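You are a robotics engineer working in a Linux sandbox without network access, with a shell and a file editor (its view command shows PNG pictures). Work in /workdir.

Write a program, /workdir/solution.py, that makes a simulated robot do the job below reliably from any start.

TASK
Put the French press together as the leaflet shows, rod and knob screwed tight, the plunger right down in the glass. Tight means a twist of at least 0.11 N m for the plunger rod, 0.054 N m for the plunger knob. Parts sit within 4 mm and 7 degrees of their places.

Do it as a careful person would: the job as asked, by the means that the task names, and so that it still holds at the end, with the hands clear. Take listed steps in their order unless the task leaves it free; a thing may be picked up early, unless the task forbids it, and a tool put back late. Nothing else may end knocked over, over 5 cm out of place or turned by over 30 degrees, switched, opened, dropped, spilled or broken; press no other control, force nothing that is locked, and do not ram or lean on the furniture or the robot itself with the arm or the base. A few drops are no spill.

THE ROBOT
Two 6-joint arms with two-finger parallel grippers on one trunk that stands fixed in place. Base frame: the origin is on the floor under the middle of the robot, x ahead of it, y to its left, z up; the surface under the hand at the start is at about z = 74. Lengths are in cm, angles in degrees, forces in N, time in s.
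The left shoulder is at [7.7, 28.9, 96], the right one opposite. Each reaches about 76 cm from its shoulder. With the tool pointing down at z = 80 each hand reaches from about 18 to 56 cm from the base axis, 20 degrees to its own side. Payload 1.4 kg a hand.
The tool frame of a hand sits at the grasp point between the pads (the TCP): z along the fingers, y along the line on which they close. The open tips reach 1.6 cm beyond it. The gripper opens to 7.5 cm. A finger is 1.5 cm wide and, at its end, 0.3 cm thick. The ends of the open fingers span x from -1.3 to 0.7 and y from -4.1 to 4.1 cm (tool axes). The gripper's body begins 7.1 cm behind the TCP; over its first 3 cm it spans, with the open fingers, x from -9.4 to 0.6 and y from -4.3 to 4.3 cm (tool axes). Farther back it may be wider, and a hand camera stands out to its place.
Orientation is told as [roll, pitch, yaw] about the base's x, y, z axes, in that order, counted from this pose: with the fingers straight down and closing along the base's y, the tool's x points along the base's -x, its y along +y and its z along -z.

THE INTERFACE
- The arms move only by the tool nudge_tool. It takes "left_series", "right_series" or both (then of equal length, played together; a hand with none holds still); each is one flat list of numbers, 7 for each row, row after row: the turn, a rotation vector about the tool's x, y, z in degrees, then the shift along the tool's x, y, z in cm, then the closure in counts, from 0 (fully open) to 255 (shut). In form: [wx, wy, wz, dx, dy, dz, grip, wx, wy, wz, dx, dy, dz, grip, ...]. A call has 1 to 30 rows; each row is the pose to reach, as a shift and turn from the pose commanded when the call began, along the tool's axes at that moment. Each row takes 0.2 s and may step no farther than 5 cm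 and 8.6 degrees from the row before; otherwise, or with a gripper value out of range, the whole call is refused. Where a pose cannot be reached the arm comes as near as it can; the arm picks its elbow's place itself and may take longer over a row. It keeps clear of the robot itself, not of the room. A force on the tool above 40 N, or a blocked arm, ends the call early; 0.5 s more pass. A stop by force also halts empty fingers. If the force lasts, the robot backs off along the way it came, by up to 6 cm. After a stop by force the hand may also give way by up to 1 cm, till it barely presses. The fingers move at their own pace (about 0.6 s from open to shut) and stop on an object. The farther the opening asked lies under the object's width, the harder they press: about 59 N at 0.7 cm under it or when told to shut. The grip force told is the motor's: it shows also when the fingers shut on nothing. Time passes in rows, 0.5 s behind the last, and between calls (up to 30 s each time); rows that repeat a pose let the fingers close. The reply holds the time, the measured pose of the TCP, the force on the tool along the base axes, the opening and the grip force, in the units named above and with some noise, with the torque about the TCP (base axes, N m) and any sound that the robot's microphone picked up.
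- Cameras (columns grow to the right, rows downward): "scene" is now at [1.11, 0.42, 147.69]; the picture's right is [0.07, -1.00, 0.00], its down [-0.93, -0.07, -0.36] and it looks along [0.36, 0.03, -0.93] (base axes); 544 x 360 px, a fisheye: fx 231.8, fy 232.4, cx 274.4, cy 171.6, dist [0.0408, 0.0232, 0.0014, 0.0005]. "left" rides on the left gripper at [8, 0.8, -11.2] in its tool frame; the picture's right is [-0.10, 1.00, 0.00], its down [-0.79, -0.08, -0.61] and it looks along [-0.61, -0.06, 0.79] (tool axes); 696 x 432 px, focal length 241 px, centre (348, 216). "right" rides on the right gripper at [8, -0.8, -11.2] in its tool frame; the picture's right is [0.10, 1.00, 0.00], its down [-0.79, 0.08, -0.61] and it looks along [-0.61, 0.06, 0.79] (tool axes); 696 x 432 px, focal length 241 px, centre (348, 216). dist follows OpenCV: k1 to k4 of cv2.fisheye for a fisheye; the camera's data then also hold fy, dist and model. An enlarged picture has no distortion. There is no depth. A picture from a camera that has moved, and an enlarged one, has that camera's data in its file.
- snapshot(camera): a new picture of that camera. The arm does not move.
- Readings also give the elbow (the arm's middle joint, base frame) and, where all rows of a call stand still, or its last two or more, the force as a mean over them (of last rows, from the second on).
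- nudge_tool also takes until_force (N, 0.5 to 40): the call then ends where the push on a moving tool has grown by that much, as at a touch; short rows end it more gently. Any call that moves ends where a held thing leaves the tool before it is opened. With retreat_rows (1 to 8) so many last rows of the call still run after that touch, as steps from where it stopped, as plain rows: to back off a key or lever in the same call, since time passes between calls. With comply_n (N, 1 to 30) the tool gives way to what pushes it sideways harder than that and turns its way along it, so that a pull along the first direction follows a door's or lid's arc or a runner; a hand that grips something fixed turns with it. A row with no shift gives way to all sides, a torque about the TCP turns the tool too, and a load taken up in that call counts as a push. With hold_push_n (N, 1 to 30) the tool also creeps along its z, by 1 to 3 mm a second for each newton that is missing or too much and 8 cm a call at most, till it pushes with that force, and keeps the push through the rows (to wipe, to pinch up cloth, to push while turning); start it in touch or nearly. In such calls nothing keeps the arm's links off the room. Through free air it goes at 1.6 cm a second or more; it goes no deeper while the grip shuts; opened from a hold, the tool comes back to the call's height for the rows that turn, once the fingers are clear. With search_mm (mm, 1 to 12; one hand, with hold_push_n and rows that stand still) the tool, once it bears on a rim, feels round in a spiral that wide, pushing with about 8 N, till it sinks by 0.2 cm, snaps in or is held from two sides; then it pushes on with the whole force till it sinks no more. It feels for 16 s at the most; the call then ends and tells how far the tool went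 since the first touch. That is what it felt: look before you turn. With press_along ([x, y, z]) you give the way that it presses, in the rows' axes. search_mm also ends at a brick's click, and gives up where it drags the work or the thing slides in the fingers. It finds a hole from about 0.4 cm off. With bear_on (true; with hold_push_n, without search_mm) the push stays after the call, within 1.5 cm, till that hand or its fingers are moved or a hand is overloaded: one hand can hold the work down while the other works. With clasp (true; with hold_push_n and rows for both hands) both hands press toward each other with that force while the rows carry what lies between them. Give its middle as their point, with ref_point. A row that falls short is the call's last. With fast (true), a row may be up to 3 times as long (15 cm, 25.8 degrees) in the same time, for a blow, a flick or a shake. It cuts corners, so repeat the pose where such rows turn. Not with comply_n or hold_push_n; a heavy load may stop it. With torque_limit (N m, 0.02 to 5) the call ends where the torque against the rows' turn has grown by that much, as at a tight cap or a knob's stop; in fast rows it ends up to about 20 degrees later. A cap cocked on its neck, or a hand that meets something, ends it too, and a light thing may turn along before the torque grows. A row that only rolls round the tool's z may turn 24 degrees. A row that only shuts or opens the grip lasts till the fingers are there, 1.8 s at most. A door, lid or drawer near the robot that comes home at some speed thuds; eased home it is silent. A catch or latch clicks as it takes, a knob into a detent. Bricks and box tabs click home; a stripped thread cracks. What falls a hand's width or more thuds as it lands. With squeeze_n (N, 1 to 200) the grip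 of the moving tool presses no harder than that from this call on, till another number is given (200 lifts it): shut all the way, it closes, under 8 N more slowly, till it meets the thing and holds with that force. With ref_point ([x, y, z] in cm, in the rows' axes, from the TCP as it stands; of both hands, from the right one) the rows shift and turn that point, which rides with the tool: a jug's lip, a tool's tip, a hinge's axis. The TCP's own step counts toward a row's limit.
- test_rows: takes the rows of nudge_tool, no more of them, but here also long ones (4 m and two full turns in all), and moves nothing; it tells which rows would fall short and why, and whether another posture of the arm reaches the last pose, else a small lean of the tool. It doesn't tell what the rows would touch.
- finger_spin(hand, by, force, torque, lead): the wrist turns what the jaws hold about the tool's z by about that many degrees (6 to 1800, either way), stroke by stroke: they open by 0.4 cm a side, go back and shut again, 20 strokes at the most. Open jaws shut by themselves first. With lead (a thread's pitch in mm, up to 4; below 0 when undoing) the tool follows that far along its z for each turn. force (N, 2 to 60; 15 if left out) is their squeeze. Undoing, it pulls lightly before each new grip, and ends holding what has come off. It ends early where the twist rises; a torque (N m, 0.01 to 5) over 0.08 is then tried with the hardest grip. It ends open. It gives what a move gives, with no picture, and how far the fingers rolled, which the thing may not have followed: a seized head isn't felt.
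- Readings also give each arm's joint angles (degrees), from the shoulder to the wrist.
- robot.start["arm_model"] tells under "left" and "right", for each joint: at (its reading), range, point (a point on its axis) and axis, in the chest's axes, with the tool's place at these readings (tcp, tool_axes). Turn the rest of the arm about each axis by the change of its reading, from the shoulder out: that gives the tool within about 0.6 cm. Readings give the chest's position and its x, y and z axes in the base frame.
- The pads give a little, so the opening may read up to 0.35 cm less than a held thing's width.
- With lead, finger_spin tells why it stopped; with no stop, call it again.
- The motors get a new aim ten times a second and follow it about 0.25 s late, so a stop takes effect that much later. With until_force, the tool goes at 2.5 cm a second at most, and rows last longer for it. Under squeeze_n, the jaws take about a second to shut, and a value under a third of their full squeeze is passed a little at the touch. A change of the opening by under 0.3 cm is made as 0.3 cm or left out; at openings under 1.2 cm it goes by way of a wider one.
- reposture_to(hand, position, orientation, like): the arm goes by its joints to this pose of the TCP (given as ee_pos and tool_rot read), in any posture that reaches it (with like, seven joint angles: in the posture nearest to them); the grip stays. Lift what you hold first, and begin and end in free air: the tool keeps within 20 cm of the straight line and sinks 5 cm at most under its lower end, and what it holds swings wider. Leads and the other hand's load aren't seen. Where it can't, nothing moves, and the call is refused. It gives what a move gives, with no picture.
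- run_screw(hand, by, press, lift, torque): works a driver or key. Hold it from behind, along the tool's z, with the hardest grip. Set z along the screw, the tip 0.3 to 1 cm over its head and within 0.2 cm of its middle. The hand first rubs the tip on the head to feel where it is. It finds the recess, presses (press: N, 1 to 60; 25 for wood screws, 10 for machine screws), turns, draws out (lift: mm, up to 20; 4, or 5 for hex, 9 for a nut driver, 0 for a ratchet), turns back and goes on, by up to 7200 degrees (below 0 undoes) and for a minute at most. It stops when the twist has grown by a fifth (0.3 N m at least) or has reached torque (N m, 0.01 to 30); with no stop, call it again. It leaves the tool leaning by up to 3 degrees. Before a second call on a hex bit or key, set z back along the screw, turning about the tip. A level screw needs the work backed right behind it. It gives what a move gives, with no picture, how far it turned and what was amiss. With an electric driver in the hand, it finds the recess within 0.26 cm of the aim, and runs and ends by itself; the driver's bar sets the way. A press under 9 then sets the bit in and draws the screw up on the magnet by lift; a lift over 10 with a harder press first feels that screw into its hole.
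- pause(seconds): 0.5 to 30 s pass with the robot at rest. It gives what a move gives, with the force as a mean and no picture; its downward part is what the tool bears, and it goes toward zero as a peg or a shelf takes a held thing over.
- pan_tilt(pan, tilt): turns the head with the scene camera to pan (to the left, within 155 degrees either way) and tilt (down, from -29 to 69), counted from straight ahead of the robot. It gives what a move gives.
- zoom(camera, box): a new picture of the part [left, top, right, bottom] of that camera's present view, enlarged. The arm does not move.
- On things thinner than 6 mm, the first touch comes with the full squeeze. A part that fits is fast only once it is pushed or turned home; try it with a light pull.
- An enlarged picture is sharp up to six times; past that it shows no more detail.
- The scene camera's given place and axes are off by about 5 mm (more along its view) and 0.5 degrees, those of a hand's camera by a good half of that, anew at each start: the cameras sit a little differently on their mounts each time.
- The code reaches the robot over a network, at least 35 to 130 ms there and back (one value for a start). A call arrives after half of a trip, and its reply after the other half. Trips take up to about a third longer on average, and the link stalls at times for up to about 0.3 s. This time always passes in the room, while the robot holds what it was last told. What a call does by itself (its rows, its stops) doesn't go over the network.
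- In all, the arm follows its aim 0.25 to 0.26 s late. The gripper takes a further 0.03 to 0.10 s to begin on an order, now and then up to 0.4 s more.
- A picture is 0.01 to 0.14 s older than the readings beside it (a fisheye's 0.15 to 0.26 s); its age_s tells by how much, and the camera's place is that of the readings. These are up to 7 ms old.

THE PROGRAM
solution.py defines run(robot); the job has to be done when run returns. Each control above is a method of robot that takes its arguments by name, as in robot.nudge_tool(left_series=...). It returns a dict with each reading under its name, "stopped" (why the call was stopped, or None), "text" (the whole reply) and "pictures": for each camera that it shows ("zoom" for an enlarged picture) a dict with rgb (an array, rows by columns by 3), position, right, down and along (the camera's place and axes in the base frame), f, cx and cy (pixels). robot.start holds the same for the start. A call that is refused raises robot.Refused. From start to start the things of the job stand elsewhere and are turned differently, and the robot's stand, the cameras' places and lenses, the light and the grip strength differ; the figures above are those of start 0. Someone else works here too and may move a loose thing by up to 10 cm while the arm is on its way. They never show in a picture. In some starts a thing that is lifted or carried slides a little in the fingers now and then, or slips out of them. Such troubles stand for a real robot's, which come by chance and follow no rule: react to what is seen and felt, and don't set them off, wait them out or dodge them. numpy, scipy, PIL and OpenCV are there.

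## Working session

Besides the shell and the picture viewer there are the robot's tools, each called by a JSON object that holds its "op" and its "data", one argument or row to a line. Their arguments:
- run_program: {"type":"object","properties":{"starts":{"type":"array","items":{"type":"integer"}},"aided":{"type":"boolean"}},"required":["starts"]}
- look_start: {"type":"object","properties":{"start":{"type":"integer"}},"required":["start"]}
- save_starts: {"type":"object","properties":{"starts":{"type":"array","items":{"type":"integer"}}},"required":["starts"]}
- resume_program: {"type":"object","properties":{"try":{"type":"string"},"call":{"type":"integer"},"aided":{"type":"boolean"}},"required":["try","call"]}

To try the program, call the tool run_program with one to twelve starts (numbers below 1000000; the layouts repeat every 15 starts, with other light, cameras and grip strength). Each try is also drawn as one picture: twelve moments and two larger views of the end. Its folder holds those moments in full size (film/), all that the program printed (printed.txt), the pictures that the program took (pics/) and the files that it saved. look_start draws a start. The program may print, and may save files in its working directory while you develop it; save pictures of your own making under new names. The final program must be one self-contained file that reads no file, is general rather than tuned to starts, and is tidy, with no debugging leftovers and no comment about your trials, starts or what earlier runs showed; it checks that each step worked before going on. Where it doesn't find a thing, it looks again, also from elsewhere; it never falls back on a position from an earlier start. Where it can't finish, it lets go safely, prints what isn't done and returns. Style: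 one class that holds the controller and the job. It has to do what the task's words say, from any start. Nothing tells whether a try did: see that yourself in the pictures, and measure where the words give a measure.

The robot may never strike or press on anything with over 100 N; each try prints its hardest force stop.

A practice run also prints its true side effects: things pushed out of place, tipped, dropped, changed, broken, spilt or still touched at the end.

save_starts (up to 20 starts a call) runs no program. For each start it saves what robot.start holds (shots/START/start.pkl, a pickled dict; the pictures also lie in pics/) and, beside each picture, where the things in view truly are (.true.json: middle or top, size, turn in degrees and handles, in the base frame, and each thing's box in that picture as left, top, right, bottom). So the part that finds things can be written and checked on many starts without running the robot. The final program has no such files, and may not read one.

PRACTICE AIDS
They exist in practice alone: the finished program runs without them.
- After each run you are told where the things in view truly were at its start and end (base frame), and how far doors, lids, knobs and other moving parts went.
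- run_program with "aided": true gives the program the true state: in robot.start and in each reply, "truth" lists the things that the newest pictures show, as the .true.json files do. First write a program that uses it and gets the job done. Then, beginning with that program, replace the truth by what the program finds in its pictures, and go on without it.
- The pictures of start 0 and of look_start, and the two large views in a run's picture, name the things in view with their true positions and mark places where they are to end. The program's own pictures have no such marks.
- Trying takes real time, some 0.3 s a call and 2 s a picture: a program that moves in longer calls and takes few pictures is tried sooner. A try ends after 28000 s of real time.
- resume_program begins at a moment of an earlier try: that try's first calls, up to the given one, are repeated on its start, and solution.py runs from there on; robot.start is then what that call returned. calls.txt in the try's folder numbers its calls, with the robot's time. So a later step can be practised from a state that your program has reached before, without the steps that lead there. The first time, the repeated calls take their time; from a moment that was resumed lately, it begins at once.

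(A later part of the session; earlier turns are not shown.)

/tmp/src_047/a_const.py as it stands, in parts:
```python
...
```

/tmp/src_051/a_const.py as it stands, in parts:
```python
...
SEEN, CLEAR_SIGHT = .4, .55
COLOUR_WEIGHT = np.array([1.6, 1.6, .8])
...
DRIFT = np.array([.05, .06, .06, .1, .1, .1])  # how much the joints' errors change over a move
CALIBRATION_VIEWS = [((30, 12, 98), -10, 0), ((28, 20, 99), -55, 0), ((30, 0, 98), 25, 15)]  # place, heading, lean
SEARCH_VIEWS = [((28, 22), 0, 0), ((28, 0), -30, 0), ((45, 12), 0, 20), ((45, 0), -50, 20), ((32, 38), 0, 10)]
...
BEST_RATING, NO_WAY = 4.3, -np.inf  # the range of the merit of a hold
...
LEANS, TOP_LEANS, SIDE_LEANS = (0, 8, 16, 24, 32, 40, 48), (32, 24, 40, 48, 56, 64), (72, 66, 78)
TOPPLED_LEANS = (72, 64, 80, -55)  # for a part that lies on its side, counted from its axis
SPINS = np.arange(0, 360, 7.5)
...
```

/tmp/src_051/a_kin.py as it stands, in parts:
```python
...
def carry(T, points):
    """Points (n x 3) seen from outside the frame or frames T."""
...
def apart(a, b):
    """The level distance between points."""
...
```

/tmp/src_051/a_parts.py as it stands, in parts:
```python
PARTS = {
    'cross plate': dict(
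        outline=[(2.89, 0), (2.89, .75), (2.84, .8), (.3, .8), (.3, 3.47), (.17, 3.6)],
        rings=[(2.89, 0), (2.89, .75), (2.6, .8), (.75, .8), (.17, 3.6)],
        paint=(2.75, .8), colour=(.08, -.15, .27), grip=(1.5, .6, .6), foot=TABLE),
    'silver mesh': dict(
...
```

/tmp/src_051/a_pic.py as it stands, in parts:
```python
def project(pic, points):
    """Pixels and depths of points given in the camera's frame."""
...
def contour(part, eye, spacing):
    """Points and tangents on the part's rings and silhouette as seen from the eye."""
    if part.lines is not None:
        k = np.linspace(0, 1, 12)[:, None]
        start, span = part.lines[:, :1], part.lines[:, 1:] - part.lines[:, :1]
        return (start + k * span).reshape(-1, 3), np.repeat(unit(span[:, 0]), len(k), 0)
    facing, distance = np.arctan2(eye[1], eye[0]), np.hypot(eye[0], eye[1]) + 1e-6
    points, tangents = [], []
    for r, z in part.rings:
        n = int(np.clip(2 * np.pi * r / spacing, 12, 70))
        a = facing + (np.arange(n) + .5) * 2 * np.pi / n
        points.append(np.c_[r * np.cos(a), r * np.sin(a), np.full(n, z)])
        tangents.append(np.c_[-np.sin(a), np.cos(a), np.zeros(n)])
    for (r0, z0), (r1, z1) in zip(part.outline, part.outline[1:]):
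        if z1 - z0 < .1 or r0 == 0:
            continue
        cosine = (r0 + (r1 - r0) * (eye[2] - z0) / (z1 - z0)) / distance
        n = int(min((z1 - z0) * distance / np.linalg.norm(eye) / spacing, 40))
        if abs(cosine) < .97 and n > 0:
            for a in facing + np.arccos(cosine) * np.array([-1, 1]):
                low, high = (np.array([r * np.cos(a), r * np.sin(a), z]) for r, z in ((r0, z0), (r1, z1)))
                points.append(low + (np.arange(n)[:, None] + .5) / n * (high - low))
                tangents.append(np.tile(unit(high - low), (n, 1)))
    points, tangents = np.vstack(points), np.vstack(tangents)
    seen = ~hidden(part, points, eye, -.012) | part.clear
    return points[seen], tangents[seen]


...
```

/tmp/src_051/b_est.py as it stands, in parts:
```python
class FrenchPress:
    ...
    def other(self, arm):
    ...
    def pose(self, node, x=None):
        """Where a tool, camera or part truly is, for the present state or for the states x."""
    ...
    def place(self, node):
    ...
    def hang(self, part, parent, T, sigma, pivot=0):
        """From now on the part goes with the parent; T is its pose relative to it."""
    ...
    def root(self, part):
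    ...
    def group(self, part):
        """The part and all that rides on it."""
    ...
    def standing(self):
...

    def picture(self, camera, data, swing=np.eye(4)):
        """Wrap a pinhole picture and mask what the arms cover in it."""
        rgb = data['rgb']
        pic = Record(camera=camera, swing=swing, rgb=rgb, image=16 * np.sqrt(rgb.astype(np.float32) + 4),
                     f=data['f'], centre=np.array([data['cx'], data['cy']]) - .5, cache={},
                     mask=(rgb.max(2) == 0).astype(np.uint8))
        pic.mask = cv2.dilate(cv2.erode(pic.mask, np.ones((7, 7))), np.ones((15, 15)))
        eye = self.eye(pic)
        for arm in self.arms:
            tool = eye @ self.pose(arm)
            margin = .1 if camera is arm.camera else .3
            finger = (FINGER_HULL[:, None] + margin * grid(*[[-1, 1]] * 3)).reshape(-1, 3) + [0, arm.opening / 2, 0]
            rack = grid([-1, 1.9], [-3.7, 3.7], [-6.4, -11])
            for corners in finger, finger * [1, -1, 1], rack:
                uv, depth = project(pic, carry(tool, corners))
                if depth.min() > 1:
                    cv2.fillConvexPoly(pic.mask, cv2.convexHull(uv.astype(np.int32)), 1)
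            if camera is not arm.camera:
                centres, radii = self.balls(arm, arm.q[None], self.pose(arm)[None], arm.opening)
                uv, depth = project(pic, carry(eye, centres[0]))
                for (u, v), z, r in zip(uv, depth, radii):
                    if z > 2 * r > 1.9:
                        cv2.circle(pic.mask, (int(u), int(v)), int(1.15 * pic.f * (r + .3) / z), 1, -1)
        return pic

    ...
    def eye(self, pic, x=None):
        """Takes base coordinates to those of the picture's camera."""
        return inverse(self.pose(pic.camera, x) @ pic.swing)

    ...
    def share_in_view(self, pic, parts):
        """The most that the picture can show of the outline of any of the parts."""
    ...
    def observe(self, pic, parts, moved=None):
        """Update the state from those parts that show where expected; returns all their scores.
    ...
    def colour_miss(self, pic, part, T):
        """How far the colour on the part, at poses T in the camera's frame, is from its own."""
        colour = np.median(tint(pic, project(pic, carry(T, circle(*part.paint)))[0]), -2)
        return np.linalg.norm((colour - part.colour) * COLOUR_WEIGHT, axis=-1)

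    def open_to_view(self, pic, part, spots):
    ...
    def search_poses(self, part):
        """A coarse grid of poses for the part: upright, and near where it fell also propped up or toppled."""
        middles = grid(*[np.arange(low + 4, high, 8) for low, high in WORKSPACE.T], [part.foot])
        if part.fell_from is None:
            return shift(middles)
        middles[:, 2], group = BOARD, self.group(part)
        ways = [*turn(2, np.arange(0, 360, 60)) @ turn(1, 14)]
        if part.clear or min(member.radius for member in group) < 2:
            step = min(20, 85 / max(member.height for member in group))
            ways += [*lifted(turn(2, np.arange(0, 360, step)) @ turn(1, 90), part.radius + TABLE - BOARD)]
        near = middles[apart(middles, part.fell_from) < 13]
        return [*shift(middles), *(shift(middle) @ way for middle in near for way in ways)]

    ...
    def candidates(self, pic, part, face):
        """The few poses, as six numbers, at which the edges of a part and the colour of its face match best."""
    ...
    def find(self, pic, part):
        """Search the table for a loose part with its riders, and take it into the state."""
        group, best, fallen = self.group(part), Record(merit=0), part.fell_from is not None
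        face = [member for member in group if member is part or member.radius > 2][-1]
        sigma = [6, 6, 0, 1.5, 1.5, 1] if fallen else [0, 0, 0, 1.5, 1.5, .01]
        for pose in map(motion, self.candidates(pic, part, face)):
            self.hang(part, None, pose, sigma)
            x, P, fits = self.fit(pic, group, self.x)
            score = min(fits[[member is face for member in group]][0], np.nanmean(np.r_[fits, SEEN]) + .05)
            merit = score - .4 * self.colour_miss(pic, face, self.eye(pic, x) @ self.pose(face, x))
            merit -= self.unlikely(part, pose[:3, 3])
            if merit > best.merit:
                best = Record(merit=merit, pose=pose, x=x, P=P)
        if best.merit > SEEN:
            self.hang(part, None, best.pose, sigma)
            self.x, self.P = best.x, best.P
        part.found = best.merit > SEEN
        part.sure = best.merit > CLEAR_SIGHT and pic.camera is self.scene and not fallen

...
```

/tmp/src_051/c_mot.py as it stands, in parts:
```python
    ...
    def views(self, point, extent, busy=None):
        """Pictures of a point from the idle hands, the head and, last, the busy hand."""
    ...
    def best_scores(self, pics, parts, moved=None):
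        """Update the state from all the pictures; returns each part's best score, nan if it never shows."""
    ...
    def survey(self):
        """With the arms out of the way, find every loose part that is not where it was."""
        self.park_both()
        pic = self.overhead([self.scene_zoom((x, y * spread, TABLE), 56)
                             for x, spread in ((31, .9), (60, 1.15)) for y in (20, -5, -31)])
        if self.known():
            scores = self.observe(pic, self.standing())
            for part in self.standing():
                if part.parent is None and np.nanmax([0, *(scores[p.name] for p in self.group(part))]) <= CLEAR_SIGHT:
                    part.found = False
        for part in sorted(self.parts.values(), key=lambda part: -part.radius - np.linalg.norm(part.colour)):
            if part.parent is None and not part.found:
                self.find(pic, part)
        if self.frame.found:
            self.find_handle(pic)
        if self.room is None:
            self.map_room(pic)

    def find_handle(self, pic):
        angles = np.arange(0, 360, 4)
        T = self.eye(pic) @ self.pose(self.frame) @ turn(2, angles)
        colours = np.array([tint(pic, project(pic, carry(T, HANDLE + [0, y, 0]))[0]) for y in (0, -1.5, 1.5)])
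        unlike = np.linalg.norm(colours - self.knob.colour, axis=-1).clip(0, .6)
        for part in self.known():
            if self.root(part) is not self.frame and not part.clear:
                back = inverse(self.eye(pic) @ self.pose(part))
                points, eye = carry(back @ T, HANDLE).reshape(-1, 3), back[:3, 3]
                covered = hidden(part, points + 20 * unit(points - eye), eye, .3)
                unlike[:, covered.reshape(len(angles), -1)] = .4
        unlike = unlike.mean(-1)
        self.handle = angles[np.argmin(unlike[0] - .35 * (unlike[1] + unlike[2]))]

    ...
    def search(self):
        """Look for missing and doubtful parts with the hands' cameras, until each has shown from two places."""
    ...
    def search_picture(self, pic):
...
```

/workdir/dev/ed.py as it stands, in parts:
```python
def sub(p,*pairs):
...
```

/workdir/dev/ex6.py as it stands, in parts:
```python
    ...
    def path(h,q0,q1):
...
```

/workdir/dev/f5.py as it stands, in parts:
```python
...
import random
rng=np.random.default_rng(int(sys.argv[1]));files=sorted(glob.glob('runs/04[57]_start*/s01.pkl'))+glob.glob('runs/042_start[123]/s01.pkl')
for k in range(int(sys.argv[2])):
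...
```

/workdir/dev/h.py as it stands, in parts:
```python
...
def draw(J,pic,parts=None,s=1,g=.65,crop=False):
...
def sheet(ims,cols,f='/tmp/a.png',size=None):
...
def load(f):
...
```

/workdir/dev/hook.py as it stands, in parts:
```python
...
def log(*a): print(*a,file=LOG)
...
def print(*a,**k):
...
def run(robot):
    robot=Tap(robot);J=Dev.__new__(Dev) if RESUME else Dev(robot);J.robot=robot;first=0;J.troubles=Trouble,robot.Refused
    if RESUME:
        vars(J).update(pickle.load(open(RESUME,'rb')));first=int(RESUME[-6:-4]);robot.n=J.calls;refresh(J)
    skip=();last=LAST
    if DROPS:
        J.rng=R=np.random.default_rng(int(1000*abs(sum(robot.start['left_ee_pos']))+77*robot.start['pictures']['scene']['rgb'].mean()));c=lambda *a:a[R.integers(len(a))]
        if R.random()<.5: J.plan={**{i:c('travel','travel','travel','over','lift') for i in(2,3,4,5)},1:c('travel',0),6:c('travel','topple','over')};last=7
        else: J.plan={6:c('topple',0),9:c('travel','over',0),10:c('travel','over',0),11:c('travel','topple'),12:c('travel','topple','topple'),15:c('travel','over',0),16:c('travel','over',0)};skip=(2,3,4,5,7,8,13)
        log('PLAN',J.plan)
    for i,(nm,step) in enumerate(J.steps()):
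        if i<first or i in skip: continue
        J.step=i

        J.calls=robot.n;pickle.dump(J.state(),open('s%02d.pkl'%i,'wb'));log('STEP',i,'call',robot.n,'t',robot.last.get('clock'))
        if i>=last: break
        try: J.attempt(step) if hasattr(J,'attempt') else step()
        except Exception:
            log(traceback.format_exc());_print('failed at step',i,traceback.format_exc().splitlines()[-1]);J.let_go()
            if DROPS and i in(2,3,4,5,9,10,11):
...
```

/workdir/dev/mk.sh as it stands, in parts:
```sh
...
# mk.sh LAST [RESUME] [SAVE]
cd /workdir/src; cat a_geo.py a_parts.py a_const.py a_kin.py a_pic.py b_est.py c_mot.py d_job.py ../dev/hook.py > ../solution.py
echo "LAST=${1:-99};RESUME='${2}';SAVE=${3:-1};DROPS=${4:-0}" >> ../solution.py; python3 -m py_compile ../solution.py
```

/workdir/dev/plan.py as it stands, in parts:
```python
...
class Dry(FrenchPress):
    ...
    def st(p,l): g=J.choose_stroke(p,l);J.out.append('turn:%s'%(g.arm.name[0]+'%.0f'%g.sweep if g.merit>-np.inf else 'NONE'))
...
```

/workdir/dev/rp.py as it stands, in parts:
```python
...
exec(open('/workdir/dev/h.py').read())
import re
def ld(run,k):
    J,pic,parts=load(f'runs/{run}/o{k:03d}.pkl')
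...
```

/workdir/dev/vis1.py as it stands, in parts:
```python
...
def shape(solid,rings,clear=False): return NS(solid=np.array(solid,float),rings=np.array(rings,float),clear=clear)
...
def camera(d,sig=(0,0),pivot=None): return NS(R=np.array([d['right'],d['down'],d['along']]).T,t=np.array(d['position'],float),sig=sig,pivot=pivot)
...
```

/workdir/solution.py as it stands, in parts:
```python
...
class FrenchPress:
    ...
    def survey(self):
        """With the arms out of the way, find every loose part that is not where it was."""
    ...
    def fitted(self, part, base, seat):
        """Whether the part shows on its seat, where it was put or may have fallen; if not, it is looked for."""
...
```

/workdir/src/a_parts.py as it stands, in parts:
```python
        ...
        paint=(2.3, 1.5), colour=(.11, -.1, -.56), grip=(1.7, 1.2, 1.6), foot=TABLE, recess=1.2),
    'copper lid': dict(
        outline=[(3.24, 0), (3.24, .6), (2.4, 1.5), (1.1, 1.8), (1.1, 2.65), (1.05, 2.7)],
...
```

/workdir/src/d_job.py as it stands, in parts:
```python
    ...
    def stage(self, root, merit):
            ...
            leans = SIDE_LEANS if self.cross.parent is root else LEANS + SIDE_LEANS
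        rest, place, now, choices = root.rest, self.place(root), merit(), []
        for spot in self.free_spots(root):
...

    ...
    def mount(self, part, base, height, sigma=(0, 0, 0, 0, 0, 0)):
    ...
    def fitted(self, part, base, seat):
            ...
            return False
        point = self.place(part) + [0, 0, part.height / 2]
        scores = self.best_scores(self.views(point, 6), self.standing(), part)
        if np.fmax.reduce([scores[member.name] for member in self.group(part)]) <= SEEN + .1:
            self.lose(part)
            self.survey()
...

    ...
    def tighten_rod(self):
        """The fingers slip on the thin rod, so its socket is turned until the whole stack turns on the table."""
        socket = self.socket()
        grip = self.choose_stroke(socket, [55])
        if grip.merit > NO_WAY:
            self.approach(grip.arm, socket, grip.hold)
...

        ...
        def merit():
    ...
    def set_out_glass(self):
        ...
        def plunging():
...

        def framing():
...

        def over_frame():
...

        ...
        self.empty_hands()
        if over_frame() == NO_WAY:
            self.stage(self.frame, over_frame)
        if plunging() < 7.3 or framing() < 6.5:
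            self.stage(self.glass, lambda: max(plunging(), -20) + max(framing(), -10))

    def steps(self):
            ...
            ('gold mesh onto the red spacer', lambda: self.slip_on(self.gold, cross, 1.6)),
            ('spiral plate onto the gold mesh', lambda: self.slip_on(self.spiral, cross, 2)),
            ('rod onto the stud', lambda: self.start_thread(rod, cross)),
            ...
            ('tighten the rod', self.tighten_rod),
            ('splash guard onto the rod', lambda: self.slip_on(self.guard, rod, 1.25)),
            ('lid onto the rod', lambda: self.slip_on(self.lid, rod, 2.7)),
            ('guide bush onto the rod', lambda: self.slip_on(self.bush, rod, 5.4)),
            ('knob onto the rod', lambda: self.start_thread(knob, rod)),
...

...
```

```bash
cd /workdir; grep -n -B7 "passed its limit" runs/051_start27/send.txt | sed 's/lag.*F \[/F[/; s/  */ /g' | cut -c1-110 | head -9; grep -n -A8 "pick left plunger rod lean 55" runs/051_start27/log.txt | cut -c1-130 | head -10; echo; grep -n -A14 "FALLEN silver" runs/051_start28/log.txt | cut -c1-120 | head -8; echo; grep -n -A5 "FALLEN red" runs/051_start27/log.txt | cut -c1-120 | head -6;  grep -n -A5 "FALLEN gold" runs/051_start26/log.txt | cut -c1-120 | head -6; cat dev/h.py
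```

```text
223-c382 r n18 dq [-39.9 -0.89 5. 6.69 2.9 19.5 ] F[-1.2 1. -0.2] z 97.87 w 7.51
224-c389 l n2 dq [ 0.08 -0.14 0.27 0.03 0.02 -0.21] F[ 0. 0.8 -0.8] z 98.08 w 2.41
225-c390 l n23 dq [ -2.19 20.11 37.61 -68.72 -37.31 -50.29] F[-0.2 0.2 0.6] z 78.30 w 2.41
226-c392 l n10 dq [-0.11 -0.81 0.17 0.48 -0.19 0.29] F[-0.7 -0.2 0.1] z 78.58 w 2.41
227-c393 l n5 dq [ 2.81 4.58 1.31 -7.58 0.38 2.91] F[ 0.4 -0.3 1.1] z 76.98 w 2.41
228-c395 l n5 dq [ 1.71 3.32 0.51 -5.4 0.61 3.7 ] F[-5.2 9.4 20.3] z 76.00 w 2.37
229-c396 l n10 dq [-0.52 0.31 0. -0.4 -0.68 0.5 ] F[-6. 13.8 26.7] z 75.98 w 2.37
230:c397 l n10 dq [ 0.12 -0.29 -0.27 1.62 0.39 0.4 ] F[-0.9 0.1 1.3] z 76.04 w 2.41 stops so far: 1, the harde
--
210: pick left plunger rod lean 55 q [  68.   18.  138.   14.  144. -103.]
211-  o121 c391 l f240 rod71 lid70 kno78 gla66 | 0.5 0.14
212-  o122 c394 l f240 rod71 lid71 kno71 gla55 | 0.1 0.04
213-  c397 stops so far: 1, the hardest at 44 N stopped in row 4 (left hand): the force on the tool passed its limit at 44 N (the 
214->> Trouble: the left arm was stopped (stopped in row 4 (left hand): the force on the tool passed its limit at 44 N (the readin
215- RECOVER call 397 0
216-  c398 stops so far: 1, the hardest at 44 N
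217-  c400 stops so far: 1, the hardest at 44 N
218-  c401 stops so far: 1, the hardest at 44 N
--

45: FALLEN silver mesh False False [35.55 -4.4  74.99] axis [0.24 0.   0.97] true {'centre': [35.5, -7.2, 77.4], 'foot_t
46-  o29 c108 l f753 cro61 sil62 gua76 lid69 kno69 fra68 | 0.3 0.06
47-  o30 c108 r f725 cro56 sil69 gua74 lid64 kno75 fra73 | 0.1 0.10
48-  o31 c108 s f1342 cro49 sil77 gua73 lid75 kno70 fra77 | 0.0 0.03
49-  err cro[-0.06  0.12 -0.01] sil[-0.36  0.12 -2.71] [('cro', [74.0, 77.6]), ('sil', [74.4, 80.4])] rel [58.0, 328.0]
50-STEP 3 call 108 t 255.5
51- pick left red spacer lean 0 q [ 12.  61.  59.  59.  90. -48.]
52-  o32 c113 l f240 cro50 sil72 red74 gol80 spi74 rod71 gua71 lid79 | 0.3 0.15

78: FALLEN red spacer True False [31.2   1.68 74.75] axis [-0.09 -0.11  0.99] true {'centre': [31.2, 0.6, 75.4], 'foot_t
79-  o48 c167 l f697 cro54 sil62 red79 gol43 spi69 lid68 fra63 | 0.3 0.10
80-  o49 c167 r f859 cro69 sil80 red82 gol62 spi76 lid48 | 0.3 0.07
81-  o50 c167 s f1317 cro54 sil69 red69 gol66 spi75 lid65 fra55 | 0.0 0.02
82-  err cro[-0.05  0.41  0.01] sil[-0.05  0.31  0.01] red[-0.05  0.41 -0.03] [('sil', [74.8, 75.2]), ('red', [75.2, 75.
83-STEP 4 call 167 t 359.5
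110: FALLEN gold mesh True True [37.66 -1.35 75.9 ] axis [0.04 0.01 1.  ] true {'centre': [38.0, -1.5, 75.8], 'foot_top_
111-  o65 c231 l f775 cro69 sil78 red84 gol83 spi81 bus62 kno71 fra74 | 0.2 0.09
112-  o66 c231 r f818 cro57 sil69 red70 gol78 spi72 kno72 | 0.2 0.06
113-  o67 c231 s f1346 cro50 sil53 red66 gol77 spi73 bus82 kno67 fra68 | 0.0 0.01
114-  err cro[-0.36  0.09 -0.01] sil[-0.36  0.19 -0.01] red[-0.36  0.09 -0.01] gol[-0.36  0.09 -0.02] [('red', [75.2, 75
115-STEP 5 call 231 t 477.5
import pickle,json,glob,time,sys
from PIL import Image
def build(*extra): return ''.join(open(f'/workdir/src/{f}.py').read() for f in ('a_geo','a_parts','a_const','a_kin','a_pic','b_est')+extra)
import os
exec(build(*[f for f in ('c_mot','d_job') if os.path.exists(f'/workdir/src/{f}.py')]))
np.set_printoptions(precision=2,suppress=True,linewidth=170)
def feet(T):
    o={}
    for t in T:
        if t['name'] in PARTS:
            p=np.array([*t['centre'][:2],t['foot_top_z'][0]])
            if t['name']=='press frame': a=np.radians(t['yaw']);p[:2]-=2.45*np.array([np.cos(a),np.sin(a)])
            o[t['name']]=p
    return o
def truth_of(s): return feet([t for f in glob.glob(f'/workdir/shots/{s%15}/pics/*.true.json') for t in json.load(open(f))['things']])
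def draw(J,pic,parts=None,s=1,g=.65,crop=False):
    im=cv2.resize((255*(pic.rgb/255.)**g).astype('uint8'),None,fx=s,fy=s,interpolation=cv2.INTER_CUBIC);U=[]
    m=cv2.resize(pic.mask,None,fx=s,fy=s)>0;im[m,2]=np.minimum(im[m,2],215)+40
    for e in J.edges(pic,parts or J.known()):
        uv=(e.uv+.5)*s-.5;U.append(uv)
        for u,v in uv: cv2.circle(im,(int(u*16),int(v*16)),12,(0,255,255),-1,cv2.LINE_AA,4)
    if crop:
        U=np.vstack(U);a=np.maximum(U.min(0)-20,0).astype(int);c=(U.max(0)+20).astype(int);im=im[a[1]:c[1],a[0]:c[0]]
    return im
def sheet(ims,cols,f='/tmp/a.png',size=None):
    if size: ims=[cv2.resize(i,None,fx=min(size[0]/i.shape[1],size[1]/i.shape[0]),fy=min(size[0]/i.shape[1],size[1]/i.shape[0]),interpolation=cv2.INTER_AREA) for i in ims]
    h=max(i.shape[0] for i in ims);w=max(i.shape[1] for i in ims);W=np.zeros((h*((len(ims)+cols-1)//cols),w*cols,3),'uint8')
    for k,i in enumerate(ims): W[(k//cols)*h:(k//cols)*h+i.shape[0],(k%cols)*w:(k%cols)*w+i.shape[1]]=i
    Image.fromarray(W).save(f)
def parked(J):
    for a,p,hd in ((J.left,[22,29,98],0),(J.right,[18,-49,98],-60)): a.q=backward(a.side,tool_pose(p,hd))
class Fake:
    Refused=Trouble
    def __init__(s,n=0): s.start=pickle.load(open(f'/workdir/shots/{n%15}/start.pkl','rb'))
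def load(f):
    J=FrenchPress.__new__(FrenchPress);st=pickle.load(open(f,'rb'));J.robot=Fake()
    if isinstance(st,tuple):
        vars(J).update(st[0]);pic=st[1];pic.image=16*np.sqrt(pic.rgb.astype(np.float32)+4);J.room=None;return J,pic,st[2]
    vars(J).update(st);return J
```

```bash
cd /workdir; cat > /tmp/t.py <<'E'
exec(open('/workdir/dev/h.py').read())
ims=[]
for r,ns in (('051_start28',(29,30,31)),('051_start27',(48,49,50))):
    for n in ns:
        J,pic,parts=load(f'runs/{r}/o{n:03d}.pkl');uv=project(pic,carry(J.eye(pic),J.place(J.cross)[None]+[0,0,2]))[0][0].astype(int)
        im=(255*(pic.rgb/255.)**.65).astype('uint8');im=np.pad(im,((200,200),(200,200),(0,0)))[uv[1]+70:uv[1]+330,uv[0]+50:uv[0]+350];ims.append(im)
sheet(ims,3)
E
python3 /tmp/t.py
```

```text
(no output)
```

View /tmp/a.png

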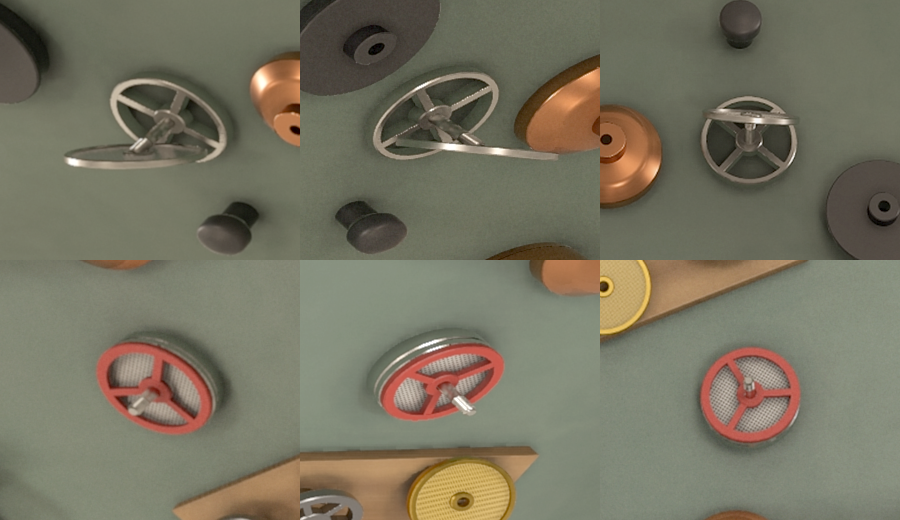

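```bash
cd /workdir; cat > /tmp/t.py <<'E'
exec(open('/workdir/dev/h.py').read())
from multiprocessing import Pool
SEAT={'silver mesh':.8,'red spacer':1.2,'gold mesh':1.6,'spiral plate':2,'splash guard':1.25,'copper lid':2.7,'guide bush':5.4}
order=list(PARTS)
def f(fn):
    J,pic,parts=load(fn)
    if pic.f<400 or not J.cross.found or J.cross.parent is not None: return []
    G=J.group(J.cross);top=max(G,key=lambda p:order.index(p.name));out=[]
    uv=project(pic,carry(J.eye(pic),J.place(top)[None]))[0][0]
    if not(50<uv[0]<pic.rgb.shape[1]-50 and 50<uv[1]<pic.rgb.shape[0]-50): return []
    J.observe(pic,parts)
    if J.share_in_view(pic,[top])<.5: return []
    if top.name in SEAT: out.append((top.name,1,pic.camera.name[0],J.colour_miss(pic,top,J.eye(pic)@J.pose(top))))
    nx=J.parts[order[order.index(top.name)+1]]
    if nx.name in SEAT:
        J.mount(nx,J.cross if order.index(nx.name)<5 else J.rod,SEAT[nx.name]);out.append((nx.name,0,pic.camera.name[0],J.colour_miss(pic,nx,J.eye(pic)@J.pose(nx))))
    return out
fs=sorted(glob.glob('runs/050*/o0*.pkl')+glob.glob('runs/050*/o1*.pkl'));print(len(fs),os.cpu_count())
R=sum(Pool(os.cpu_count()).map(f,fs,8),[])
for n in SEAT:
    for k in (1,0):
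        for c in ('s','lr'):
            v=[r[3] for r in R if r[0]==n and r[1]==k and r[2] in c]
            if v: print(n,k,c,len(v),np.percentile(v,[0,10,50,90,100]))
E
time python3 /tmp/t.py
```

```text
2239 2
Still running in the background as job /tmp/bash_jobs.1000/5d56ea0172bf (pid 12397).
```

```bash
cat /tmp/bash_jobs.1000/5d56ea0172bf/stdout /tmp/bash_jobs.1000/5d56ea0172bf/stderr; cat /tmp/bash_jobs.1000/5d56ea0172bf/rc 2>/dev/null; ps aux | grep t.py | head -5
```

```text
2239 2
agent    12432  0.0  0.0   4320  2648 ?        S    04:21   0:00 grep t.py
```

```bash
cd /workdir; kill -- -$(cat /tmp/bash_jobs.1000/5d56ea0172bf/pid); sleep 1
python3 - <<'E'
s=open('/tmp/t.py').read()
s=s.replace("    J.observe(pic,parts)\n","")
s=s.replace("fs=sorted(glob.glob('runs/050*/o0*.pkl')+glob.glob('runs/050*/o1*.pkl'))","import re\nfs=[os.path.dirname(l)+'/o%03d.pkl'%int(m) for l in glob.glob('runs/050*/log.txt') for m,f in re.findall(r'o(\\d+) c\\d+ \\w f(\\d+)',open(l).read()) if int(f)>400 and int(m)<200][::2]")
open('/tmp/t.py','w').write(s)
E
export OMP_NUM_THREADS=1 OPENBLAS_NUM_THREADS=1; time timeout 200 python3 /tmp/t.py
```

```text
471 2
silver mesh 1 s 3 [0.14 0.16 0.27 0.31 0.32]
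silver mesh 1 lr 27 [0.06 0.06 0.15 0.47 1.43]
silver mesh 0 s 3 [0.09 0.09 0.09 0.56 0.67]
silver mesh 0 lr 14 [0.78 0.8  0.86 1.   1.05]
red spacer 1 lr 13 [0.13 0.17 0.22 0.29 0.3 ]
red spacer 0 s 3 [1.58 1.58 1.59 1.6  1.61]
red spacer 0 lr 27 [1.48 1.5  1.59 1.66 1.72]
gold mesh 1 s 2 [0.25 0.27 0.36 0.44 0.46]
gold mesh 1 lr 25 [0.3  0.37 0.52 0.87 0.97]
gold mesh 0 lr 13 [0.82 0.89 1.15 1.3  1.39]
spiral plate 1 s 14 [0.04 0.05 0.14 0.33 0.61]
spiral plate 1 lr 30 [0.03 0.03 0.1  0.19 0.41]
spiral plate 0 s 2 [0.82 0.85 0.96 1.07 1.09]
spiral plate 0 lr 25 [0.15 0.34 0.5  0.74 1.29]
splash guard 1 s 15 [0.02 0.03 0.05 0.1  0.11]
splash guard 0 s 23 [0.29 0.33 0.38 0.41 0.43]
splash guard 0 lr 8 [0.35 0.46 0.57 0.64 0.69]
copper lid 1 s 24 [0.07 0.08 0.1  0.18 0.19]
copper lid 0 s 15 [0.99 1.01 1.08 1.11 1.11]
guide bush 1 s 13 [0.11 0.17 0.25 0.99 1.46]
guide bush 1 lr 5 [0.05 0.05 0.12 0.42 0.56]
guide bush 0 s 24 [1.28 1.35 1.4  1.45 1.46]bash: kill: (-12397) - No such process

real	0m3.704s
user	0m4.429s
sys	0m1.415s
```

```bash
cat /tmp/bash_jobs.1000/5d56ea0172bf/stdout | sed 's/  */ /g' | head -16; cd /workdir; cat > /tmp/t2.py <<'E'
exec(open('/workdir/dev/h.py').read())
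for r,ns,nm in (('051_start28',(29,30,31),'silver mesh'),('051_start27',(48,49,50),'red spacer'),('051_start26',(65,66,67),'gold mesh')):
    o=[]
    for n in ns:
        J,pic,parts=load(f'runs/{r}/o{n:03d}.pkl');J.observe(pic,parts);p=J.parts[nm];o.append(J.colour_miss(pic,p,J.eye(pic)@J.pose(p)))
    print(r,nm,np.array(o))
E
python3 /tmp/t2.py
```

```text
2239 2
silver mesh 1 s 8 [0.14 0.16 0.32 0.4 0.42]
silver mesh 1 lr 57 [0.02 0.06 0.19 1.28 1.73]
silver mesh 0 s 6 [0.08 0.08 0.09 0.53 0.66]
silver mesh 0 lr 28 [0.75 0.8 0.86 1. 1.08]
red spacer 1 lr 26 [0.08 0.11 0.21 0.32 0.41]
red spacer 0 s 8 [1.52 1.53 1.59 1.62 1.62]
red spacer 0 lr 57 [1.45 1.48 1.58 1.66 1.73]
gold mesh 1 s 3 [0.28 0.35 0.64 0.71 0.72]
gold mesh 1 lr 49 [0.25 0.33 0.54 0.94 1.07]
gold mesh 0 lr 26 [0.87 0.95 1.15 1.31 1.36]
spiral plate 1 s 25 [0.04 0.05 0.16 0.37 1.08]
spiral plate 1 lr 56 [0.02 0.03 0.09 0.18 0.23]
spiral plate 0 s 3 [0.23 0.33 0.74 1.1 1.19]
spiral plate 0 lr 49 [0.16 0.4 0.55 0.75 1.23]
splash guard 1 s 34 [0.02 0.03 0.06 0.1 0.11]
051_start28 silver mesh [0.92 0.99 0.88]
051_start27 red spacer [0.23 0.1  0.22]
051_start26 gold mesh [0.18 0.18 0.15]
```

```bash
cd /workdir; python3 - <<'E'
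exec(open('/workdir/dev/ed.py').read())
sub('src/a_const.py',("TOPPLED_LEANS = (72, 64, 80, -55)","TOPPLED_LEANS = (72, 64, 80)"))
sub('src/b_est.py',
("        near = middles[apart(middles, part.fell_from) < 13]","        near = middles[apart(middles, part.fell_from) < 13 + part.height / 2]"),
("""        sigma = [6, 6, 0, 1.5, 1.5, 1] if fallen else [0, 0, 0, 1.5, 1.5, .01]
        for pose in map(motion, self.candidates(pic, part, face)):
""","""        for pose in map(motion, self.candidates(pic, part, face)):
            sigma = LEEWAY['toppled' if pose[2, 2] < .7 else 'fallen' if fallen else 'standing']
"""),
("best = Record(merit=merit, pose=pose, x=x, P=P)","best = Record(merit=merit, pose=pose, sigma=sigma, x=x, P=P)"),
("self.hang(part, None, best.pose, sigma)","self.hang(part, None, best.pose, best.sigma)"))
sub('src/a_const.py',("CALIBRATION_VIEWS =","""LEEWAY = dict(standing=[0, 0, 0, 1.5, 1.5, .01], fallen=[6, 6, 0, 1.5, 1.5, 1],
              toppled=[6, 3, 0, .3, 1.5, 1.5])  # how far a part may be turned and shifted from a rough match
CALIBRATION_VIEWS ="""))
sub('src/c_mot.py',
("""                if part.parent is None and np.nanmax([0, *(scores[p.name] for p in self.group(part))]) <= CLEAR_SIGHT:
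                    part.found = False
""","""                if part.parent is None and not self.buried(part):
                    part.found = np.nanmax([0, *(scores[member.name] for member in self.group(part))]) > CLEAR_SIGHT
"""),
("    def find_handle(self, pic):","""    def buried(self, part):
        \"\"\"Whether another part may have fallen on this one, so that it cannot show.\"\"\"
        falls = [other.fell_from for other in self.parts.values() if other is not part]
        return any(fall is not None and apart(fall, self.place(part)) < 4.5 for fall in falls)

    def find_handle(self, pic):"""))
sub('src/d_job.py',
("""        point = self.place(part) + [0, 0, part.height / 2]
        scores = self.best_scores(self.views(point, 6), self.standing(), part)
        if np.fmax.reduce([scores[member.name] for member in self.group(part)]) <= SEEN + .1:
""","""        pics = self.views(self.place(part) + [0, 0, part.height / 2], 6)
        scores = self.best_scores(pics, self.standing(), part)
        misses = [self.colour_miss(pic, part, self.eye(pic) @ self.pose(part)) for pic in pics]
        other_disc = part.height < .7 and np.median(misses) > .65
        if other_disc or np.fmax.reduce([scores[member.name] for member in self.group(part)]) <= SEEN + .1:
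"""),
("rest, place, now, choices = root.rest, self.place(root), merit(), []","rest, place, choices = root.rest, self.place(root), []\n        now = merit() if root.fell_from is None else NO_WAY"),
("        if over_frame() == NO_WAY:","        if over_frame() == NO_WAY or self.frame.fell_from is not None:"),
("        if plunging() < 7.3 or framing() < 6.5:","        if plunging() < 7.3 or framing() < 6.5 or self.glass.fell_from is not None:"))
E
cat > /tmp/t3.py <<'E'
exec(open('/workdir/dev/h.py').read())
import re
from multiprocessing import Pool
def f(s):
    d=f'runs/051_start{s}';t=open(d+'/log.txt').read();m=re.search(r'DROP \w+ plunger rod',t)
    if not m: return ''
    t=t[m.end():];e=re.search(r"FALLEN plunger rod.*'centre': (\[.*?\])",t);true=np.array(eval(e.group(1)));t=t[:e.start()]
    ns=[int(n) for n in re.findall(r'o(\d+) c\d+',t)];room=load(d+'/s01.pkl').room;out=[];keep=None
    for n in ns:
        J,pic,parts=load(f'{d}/o{n:03d}.pkl');J.room=room;r=J.rod
        if keep is None:
            if pic.camera is not J.scene: continue
            J.observe(pic,J.standing());J.find(pic,r)
        else:
            r.rest,r.found,r.sure=keep[0],keep[1],False;J.x[r.slot]=keep[2];J.P[r.slot]=0;J.P[:,r.slot]=0;J.P[r.slot,r.slot]=keep[3];J.search_picture(pic)
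        keep=r.rest,r.found,J.x[r.slot].copy(),J.P[r.slot,r.slot].copy()
        out.append('%s%d%d%s'%(pic.camera.name[0],r.found,r.sure,((J.pose(r)@[0,0,r.height/2,1])[:3]-true).round(1)))
        if r.sure or len(out)>2: break
    return f'{s} {true} '+' '.join(out).replace('  ',' ')+f' {J.pose(r)[:3,2]}'
for o in Pool(2).imap(f,[15,16,17,18,19,21,27,28]): print(o,flush=True)
E
export OMP_NUM_THREADS=1 OPENBLAS_NUM_THREADS=1; time timeout 400 python3 /tmp/t3.py
```

```text
15 [25.7 -0.9 76. ] s10[-0. -1. -1.1] l10[-15.7 -5.7 -0.7] [-1.   -0.01  0.03]
16 [38.9 17.2 74.6] s00[-11. -29.  0.2] l00[ -0.9 -23.7  0.2] l10[ -0.8 -16.2  6.7] [-0.03 -0.12  0.99]
17 [46.5  3.1 76. ] s10[-0.9 -0.4 -1.6] l11[-0.8 -0.7 -1.4] [ 0.96  0.25 -0.07]
18 [47.   3.2 74.6] s10[-1.7 0.7 1.3] l11[-1.2 0.9 0.7] [ 0.04 -1.   -0.  ]
19 [36.9 -2.9 76.3] s10[ 0.2 -2.3 -1.8] l11[ 0.4 -2.3 -2. ] [0.05 1.   0.01]
21 [49.1  3.2 74.6] s10[ 0.1 2.3 -0.7] l11[ 0.1 2.3 -0.8] [ 0.31 -0.94 -0.1 ]
27 [28.4 15.8 74.6] s10[ 1.7 -6.  7.9] l10[ 0.8 -1.2 -0.5] l10[ 0.8 -1.2 -0.5] [-0.55  0.83 -0.05]
28 [25.3 -6.4 75.6] s10[ 4.9 -0.6 -1. ] l10[-0.3 -0.7 -1. ] l10[-0.3 -0.7 -1. ] [-0.96  0.27 -0.01]
real	1m7.922s
user	2m3.007s
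sys	0m4.121s
```

```bash
cd /workdir; cat > /tmp/t4.py <<'E'
exec(open('/workdir/dev/h.py').read())
import re
from multiprocessing import Pool
def f(s):
    d=f'runs/051_start{s}';t=open(d+'/log.txt').read();m=re.search(r'DROP \w+ plunger rod',t)
    t=t[m.end():];e=re.search(r"FALLEN plunger rod.*'centre': (\[.*?\])",t);true=np.array(eval(e.group(1)));t=t[:e.start()]
    n=int(re.findall(r'o(\d+) c\d+ s',t)[0]);J,pic,parts=load(f'{d}/o{n:03d}.pkl');J.room=load(d+'/s01.pkl').room;r=J.rod
    J.observe(pic,J.standing());t0=time.time();J.find(pic,r);print(s,true,r.fell_from,time.time()-t0,(J.pose(r)@[0,0,r.height/2,1])[:3]-true)
    im=draw(J,pic,[r],s=1.5);uv=(1.5*project(pic,carry(J.eye(pic),true[None]))[0][0]).astype(int)
    return np.pad(im,((200,200),(200,200),(0,0)))[uv[1]+35:uv[1]+365,uv[0]+35:uv[0]+365]
sheet(Pool(2).map(f,[16,18,21,27,28,19]),3)
E
export OMP_NUM_THREADS=1 OPENBLAS_NUM_THREADS=1; time timeout 400 python3 /tmp/t4.py
```

```text
16 [38.9 17.2 74.6] [41.19 -3.02 87.14] 10.667986392974854 [-10.98 -29.01   0.2 ]
27 [28.4 15.8 74.6] [33.03  4.15 91.01] 9.12423849105835 [ 1.71 -6.02  7.92]
19 [36.9 -2.9 76.3] [ 36.99 -13.43  84.9 ] 8.741166353225708 [ 0.25 -2.32 -1.78]
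18 [47.   3.2 74.6] [43.98 10.46 93.78] 9.762317895889282 [-1.68  0.65  1.33]
21 [49.1  3.2 74.6] [48.04  9.99 91.17] 9.905310153961182 [ 0.08  2.31 -0.68]
28 [25.3 -6.4 75.6] [34.97 -7.28 79.1 ] 9.692949056625366 [ 4.9  -0.56 -1.03]
real	0m30.993s
user	0m57.032s
sys	0m2.303s
```

View /tmp/a.png

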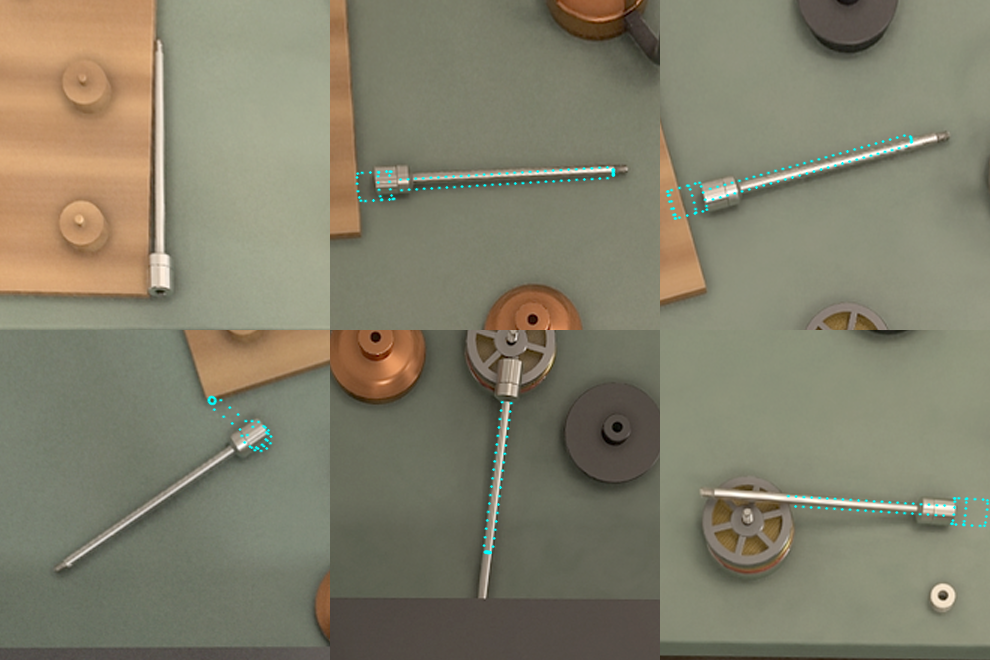

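```bash
cd /workdir; cp -r src /tmp/src_051b; python3 - <<'E'
exec(open('/workdir/dev/ed.py').read())
sub('src/b_est.py',
("""        return np.linalg.norm((colour - part.colour) * COLOUR_WEIGHT, axis=-1)
""","""        miss = np.linalg.norm((colour - part.colour) * COLOUR_WEIGHT, axis=-1)
        return 0 * miss + .15 if part is self.rod and self.toppled(part) else miss
"""),
('''"""How far the colour on the part, at poses T in the camera's frame, is from its own."""''',
 '''"""How far the part's colour, at poses T in the camera's frame, is from its own; a lying rod only glints."""'''))
E
export OMP_NUM_THREADS=1 OPENBLAS_NUM_THREADS=1; time timeout 400 python3 /tmp/t3.py
```

```text
15 [25.7 -0.9 76. ] s10[-0.1 1. -0.7] l10[-0.1 0.8 -1.2] [-0.    1.    0.01]
16 [38.9 17.2 74.6] s00[-11.2 -13.6  0.2] l10[-10.8 -28.4  0.2] l10[-10.8 -28.4  0.2] [-0.   -1.    0.01]
17 [46.5  3.1 76. ] s10[-1.2 -0.4 -1.6] l11[-1. -0.7 -1.4] [ 0.96  0.26 -0.07]
18 [47.   3.2 74.6] s10[-0.8 -0.4 -0.1] l11[-0.7 -0.4 -0.1] [ 0.07 -1.   -0.04]
19 [36.9 -2.9 76.3] s10[ 0. -0.1 -1.1] l11[ 0.1 0. -1.2] [0.06 1.   0.01]
21 [49.1  3.2 74.6] s10[-0.1 -0.1 -0.3] l11[ 0.1 -0. -0.4] [ 0.3  -0.95 -0.06]
27 [28.4 15.8 74.6] s10[-0.6 0.3 0.1] l11[-0.3 0.4 -0.2] [-0.56  0.83 -0.03]
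28 [25.3 -6.4 75.6] s10[ 4.3 -0.5 -1.1] l10[ 0.7 -1.1 -1.3] l10[ 0.7 -1.1 -1.3] [-0.96  0.27 -0.  ]
real	1m3.337s
user	1m47.633s
sys	0m3.539s
```

```bash
cd /workdir; sed -i 's/toppled=\[6, 3, 0, .3, 1.5, 1.5\]/toppled=[6, 6, 0, 1, 1.5, 1.5]/' src/a_const.py
export OMP_NUM_THREADS=1 OPENBLAS_NUM_THREADS=1; time timeout 400 python3 /tmp/t3.py
```

```text
15 [25.7 -0.9 76. ] s10[-0.6 1.1 0.9] l11[-0.5 1.  0.9] [-0.02  0.98  0.2 ]
16 [38.9 17.2 74.6] s00[-11.2 -13.6  0.2] l10[-10.7 -28.8 -0.3] l10[-10.7 -28.8 -0.3] [-0.01 -1.   -0.  ]
17 [46.5  3.1 76. ] s10[-0.3 -0.3 -2.7] l10[-0.3 -1.7 -1.9] l11[ 0.7 -1. -2. ] [ 0.95  0.24 -0.19]
18 [47.   3.2 74.6] s10[-0.7 -0.3 -0.4] l11[-0.6 -0.3 -0.2] [ 0.09 -0.99 -0.07]
19 [36.9 -2.9 76.3] s10[ 0. -0.1 -1.1] l11[-0.1 -0.4 -0.8] [-0.02  0.98  0.19]
21 [49.1  3.2 74.6] s10[ 0.1 -0. -0.6] l11[ 0.3 0. -0.6] [ 0.29 -0.96 -0.04]
27 [28.4 15.8 74.6] s10[-0.6 0.3 0.1] l11[-0.3 0.4 -0.3] [-0.56  0.83 -0.04]
28 [25.3 -6.4 75.6] s10[ 4.7 -0.6 -2.4] l10[ 1.4 -1.9 -1.9] l10[ 1.4 -1.9 -1.9] [-0.98  0.18 -0.11]
real	1m2.513s
user	1m43.448s
sys	0m3.905s
```

```bash
cd /workdir; python3 - <<'E'
exec(open('/workdir/dev/ed.py').read())
sub('src/a_const.py',("toppled=[6, 6, 0, 1, 1.5, 1.5])","toppled=[6, 4, 0, .4, 1.5, 1.5])"))
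sub('src/b_est.py',("return 0 * miss + .15 if","return np.full_like(miss, .15) if"),
("def picture(self, camera, data, swing=np.eye(4)):","def picture(self, camera, data, turned=np.eye(4)):"),
('''"""Wrap a pinhole picture and mask what the arms cover in it."""''','''"""Wrap a pinhole picture, whose axes may be turned from its camera's, and mask what the arms cover in it."""'''),
("Record(camera=camera, swing=swing,","Record(camera=camera, turned=turned,"),
("@ pic.swing)","@ pic.turned)"))
sub('src/a_pic.py',("facing, distance = np.arctan2","facing, away = np.arctan2"),("/ (z1 - z0)) / distance","/ (z1 - z0)) / away"),("(z1 - z0) * distance / np","(z1 - z0) * away / np"))
sub('src/d_job.py',('''        """The fingers slip on the thin rod, so its socket is turned until the whole stack turns on the table."""''',
'''        """The fingers slip on the thin rod, so its socket is turned until the whole stack turns on the table.

        Where the socket is out of reach, this is left to the knob's last twist, which passes through the rod.
        """'''))
s=open('dev/h.py').read().replace("J.room=None;return J,pic,st[2]","J.room=None;pic.turned=getattr(pic,'turned',getattr(pic,'swing',None));return J,pic,st[2]");open('dev/h.py','w').write(s)
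s=open('dev/hook.py').read().replace("    if DROPS:\n        J.rng","    if DROPS and robot.truth:\n        J.rng");open('dev/hook.py','w').write(s)
E
cat > dev/final.sh <<'E'
#!/bin/bash
cd /workdir/src; cat a_geo.py a_parts.py a_const.py a_kin.py a_pic.py b_est.py c_mot.py d_job.py > ../solution.py; cd ..
python3 -m py_compile solution.py; awk 'length>120{print "long",FNR}' solution.py; python3 -m pyflakes solution.py 2>/dev/null; wc -l solution.py; md5sum solution.py
python3 - <<'P'
import ast,re,builtins
s=open('/workdir/solution.py').read();t=ast.parse(s)
defs=[n.name for n in ast.walk(t) if isinstance(n,(ast.FunctionDef,ast.ClassDef))]
print('unused',[d for d in defs if len(re.findall(r'\b'+d+r'\b',s))<2],[c for c in set(re.findall(r'\b[A-Z][A-Z_]{2,}\b',s)) if len(re.findall(r'\b'+c+r'\b',s))<2])
stored={n.id for n in ast.walk(t) if isinstance(n,ast.Name) and isinstance(n.ctx,ast.Store)}|{n.arg for n in ast.walk(t) if isinstance(n,ast.arg)}|set(defs)|set(dir(builtins))|{'np','cv2','ndimage','dijkstra','Rotation','Record','trouble'}
print('undefined',{n.id for n in ast.walk(t) if isinstance(n,ast.Name)}-stored)
attrs={n.attr for n in ast.walk(t) if isinstance(n,ast.Attribute) and isinstance(n.value,ast.Name) and n.value.id=='self'}
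set_={n.attr for n in ast.walk(t) if isinstance(n,ast.Attribute) and isinstance(n.ctx,ast.Store)}
print('no attr',attrs-set_-set(defs))
P
E
chmod +x dev/final.sh; dev/final.sh; export OMP_NUM_THREADS=1 OPENBLAS_NUM_THREADS=1; timeout 100 python3 /tmp/t2.py; timeout 200 python3 dev/plan.py runs/050_start1015/s01.pkl 2>&1 | tail -5 | cut -c1-160
```

```text
1949 solution.py
71aba941463dd832e3fdb19eb123ddd9  solution.py
unused ['__init__'] ['BORDER_REPLICATE']
undefined set()
no attr set()
051_start28 silver mesh [0.92 0.99 0.88]
051_start27 red spacer [0.23 0.1  0.22]
051_start26 gold mesh [0.18 0.18 0.15]
050_start1015 cro:r0 ->(32,-1) sil:l0/6.8 spa:l0/6.8 gol:l0/7.6 spi:l0/7.5 rod:l16/8.3[25] turn:l202 turn:r52 gua:r8/7.6 lid:r8/7.2 bus:r24/6.9 kno:r16/6.2[22] 
```

```bash
cd /workdir; cat > /tmp/t5.py <<'E'
exec(open('/workdir/dev/h.py').read())
import re
for r,ns,nm,h in (('051_start28',(29,30,31),'silver mesh',.8),('051_start27',(48,49,50),'red spacer',1.2)):
    L=[load(f'runs/{r}/o{n:03d}.pkl') for n in ns];J=L[0][0];pics=[]
    for K,pic,_ in L: pic.camera={'scene':J.scene,'left':J.left.camera,'right':J.right.camera}[pic.camera.name];pics.append(pic)
    J.scene.rest=L[2][0].scene.rest;J.views=lambda *a:pics;J.survey=J.search=lambda:None
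    print(r,J.fitted(J.parts[nm],J.cross,h),J.buried(J.cross),J.buried(J.glass))
d='runs/051_start20';t=open(d+'/log.txt').read();t=t[re.search(r'DROP \w+ red',t).end():]
n=int(re.findall(r'o(\d+) c\d+ s',t)[0]);J,pic,parts=load(f'{d}/o{n:03d}.pkl');J.room=load(d+'/s01.pkl').room
J.park_both=lambda:None;J.scene_zoom=lambda *a:None;J.overhead=lambda t:pic;J.survey();print([(p.name[:5],bool(p.found)) for p in J.parts.values()],J.place(J.red),J.place(J.cross))
E
timeout 200 python3 /tmp/t5.py; cp -r src /tmp/src_052; cp solution.py /tmp/solution_052.py
```

```text
051_start28 False True False
051_start27 True False False
[('cross', True), ('silve', True), ('red s', False), ('gold ', True), ('spira', True), ('plung', True), ('splas', True), ('coppe', True), ('guide', True), ('plung', True), ('glass', True), ('press', True)] [41.5  0.9 74.8] [33.05  0.98 73.99]
```

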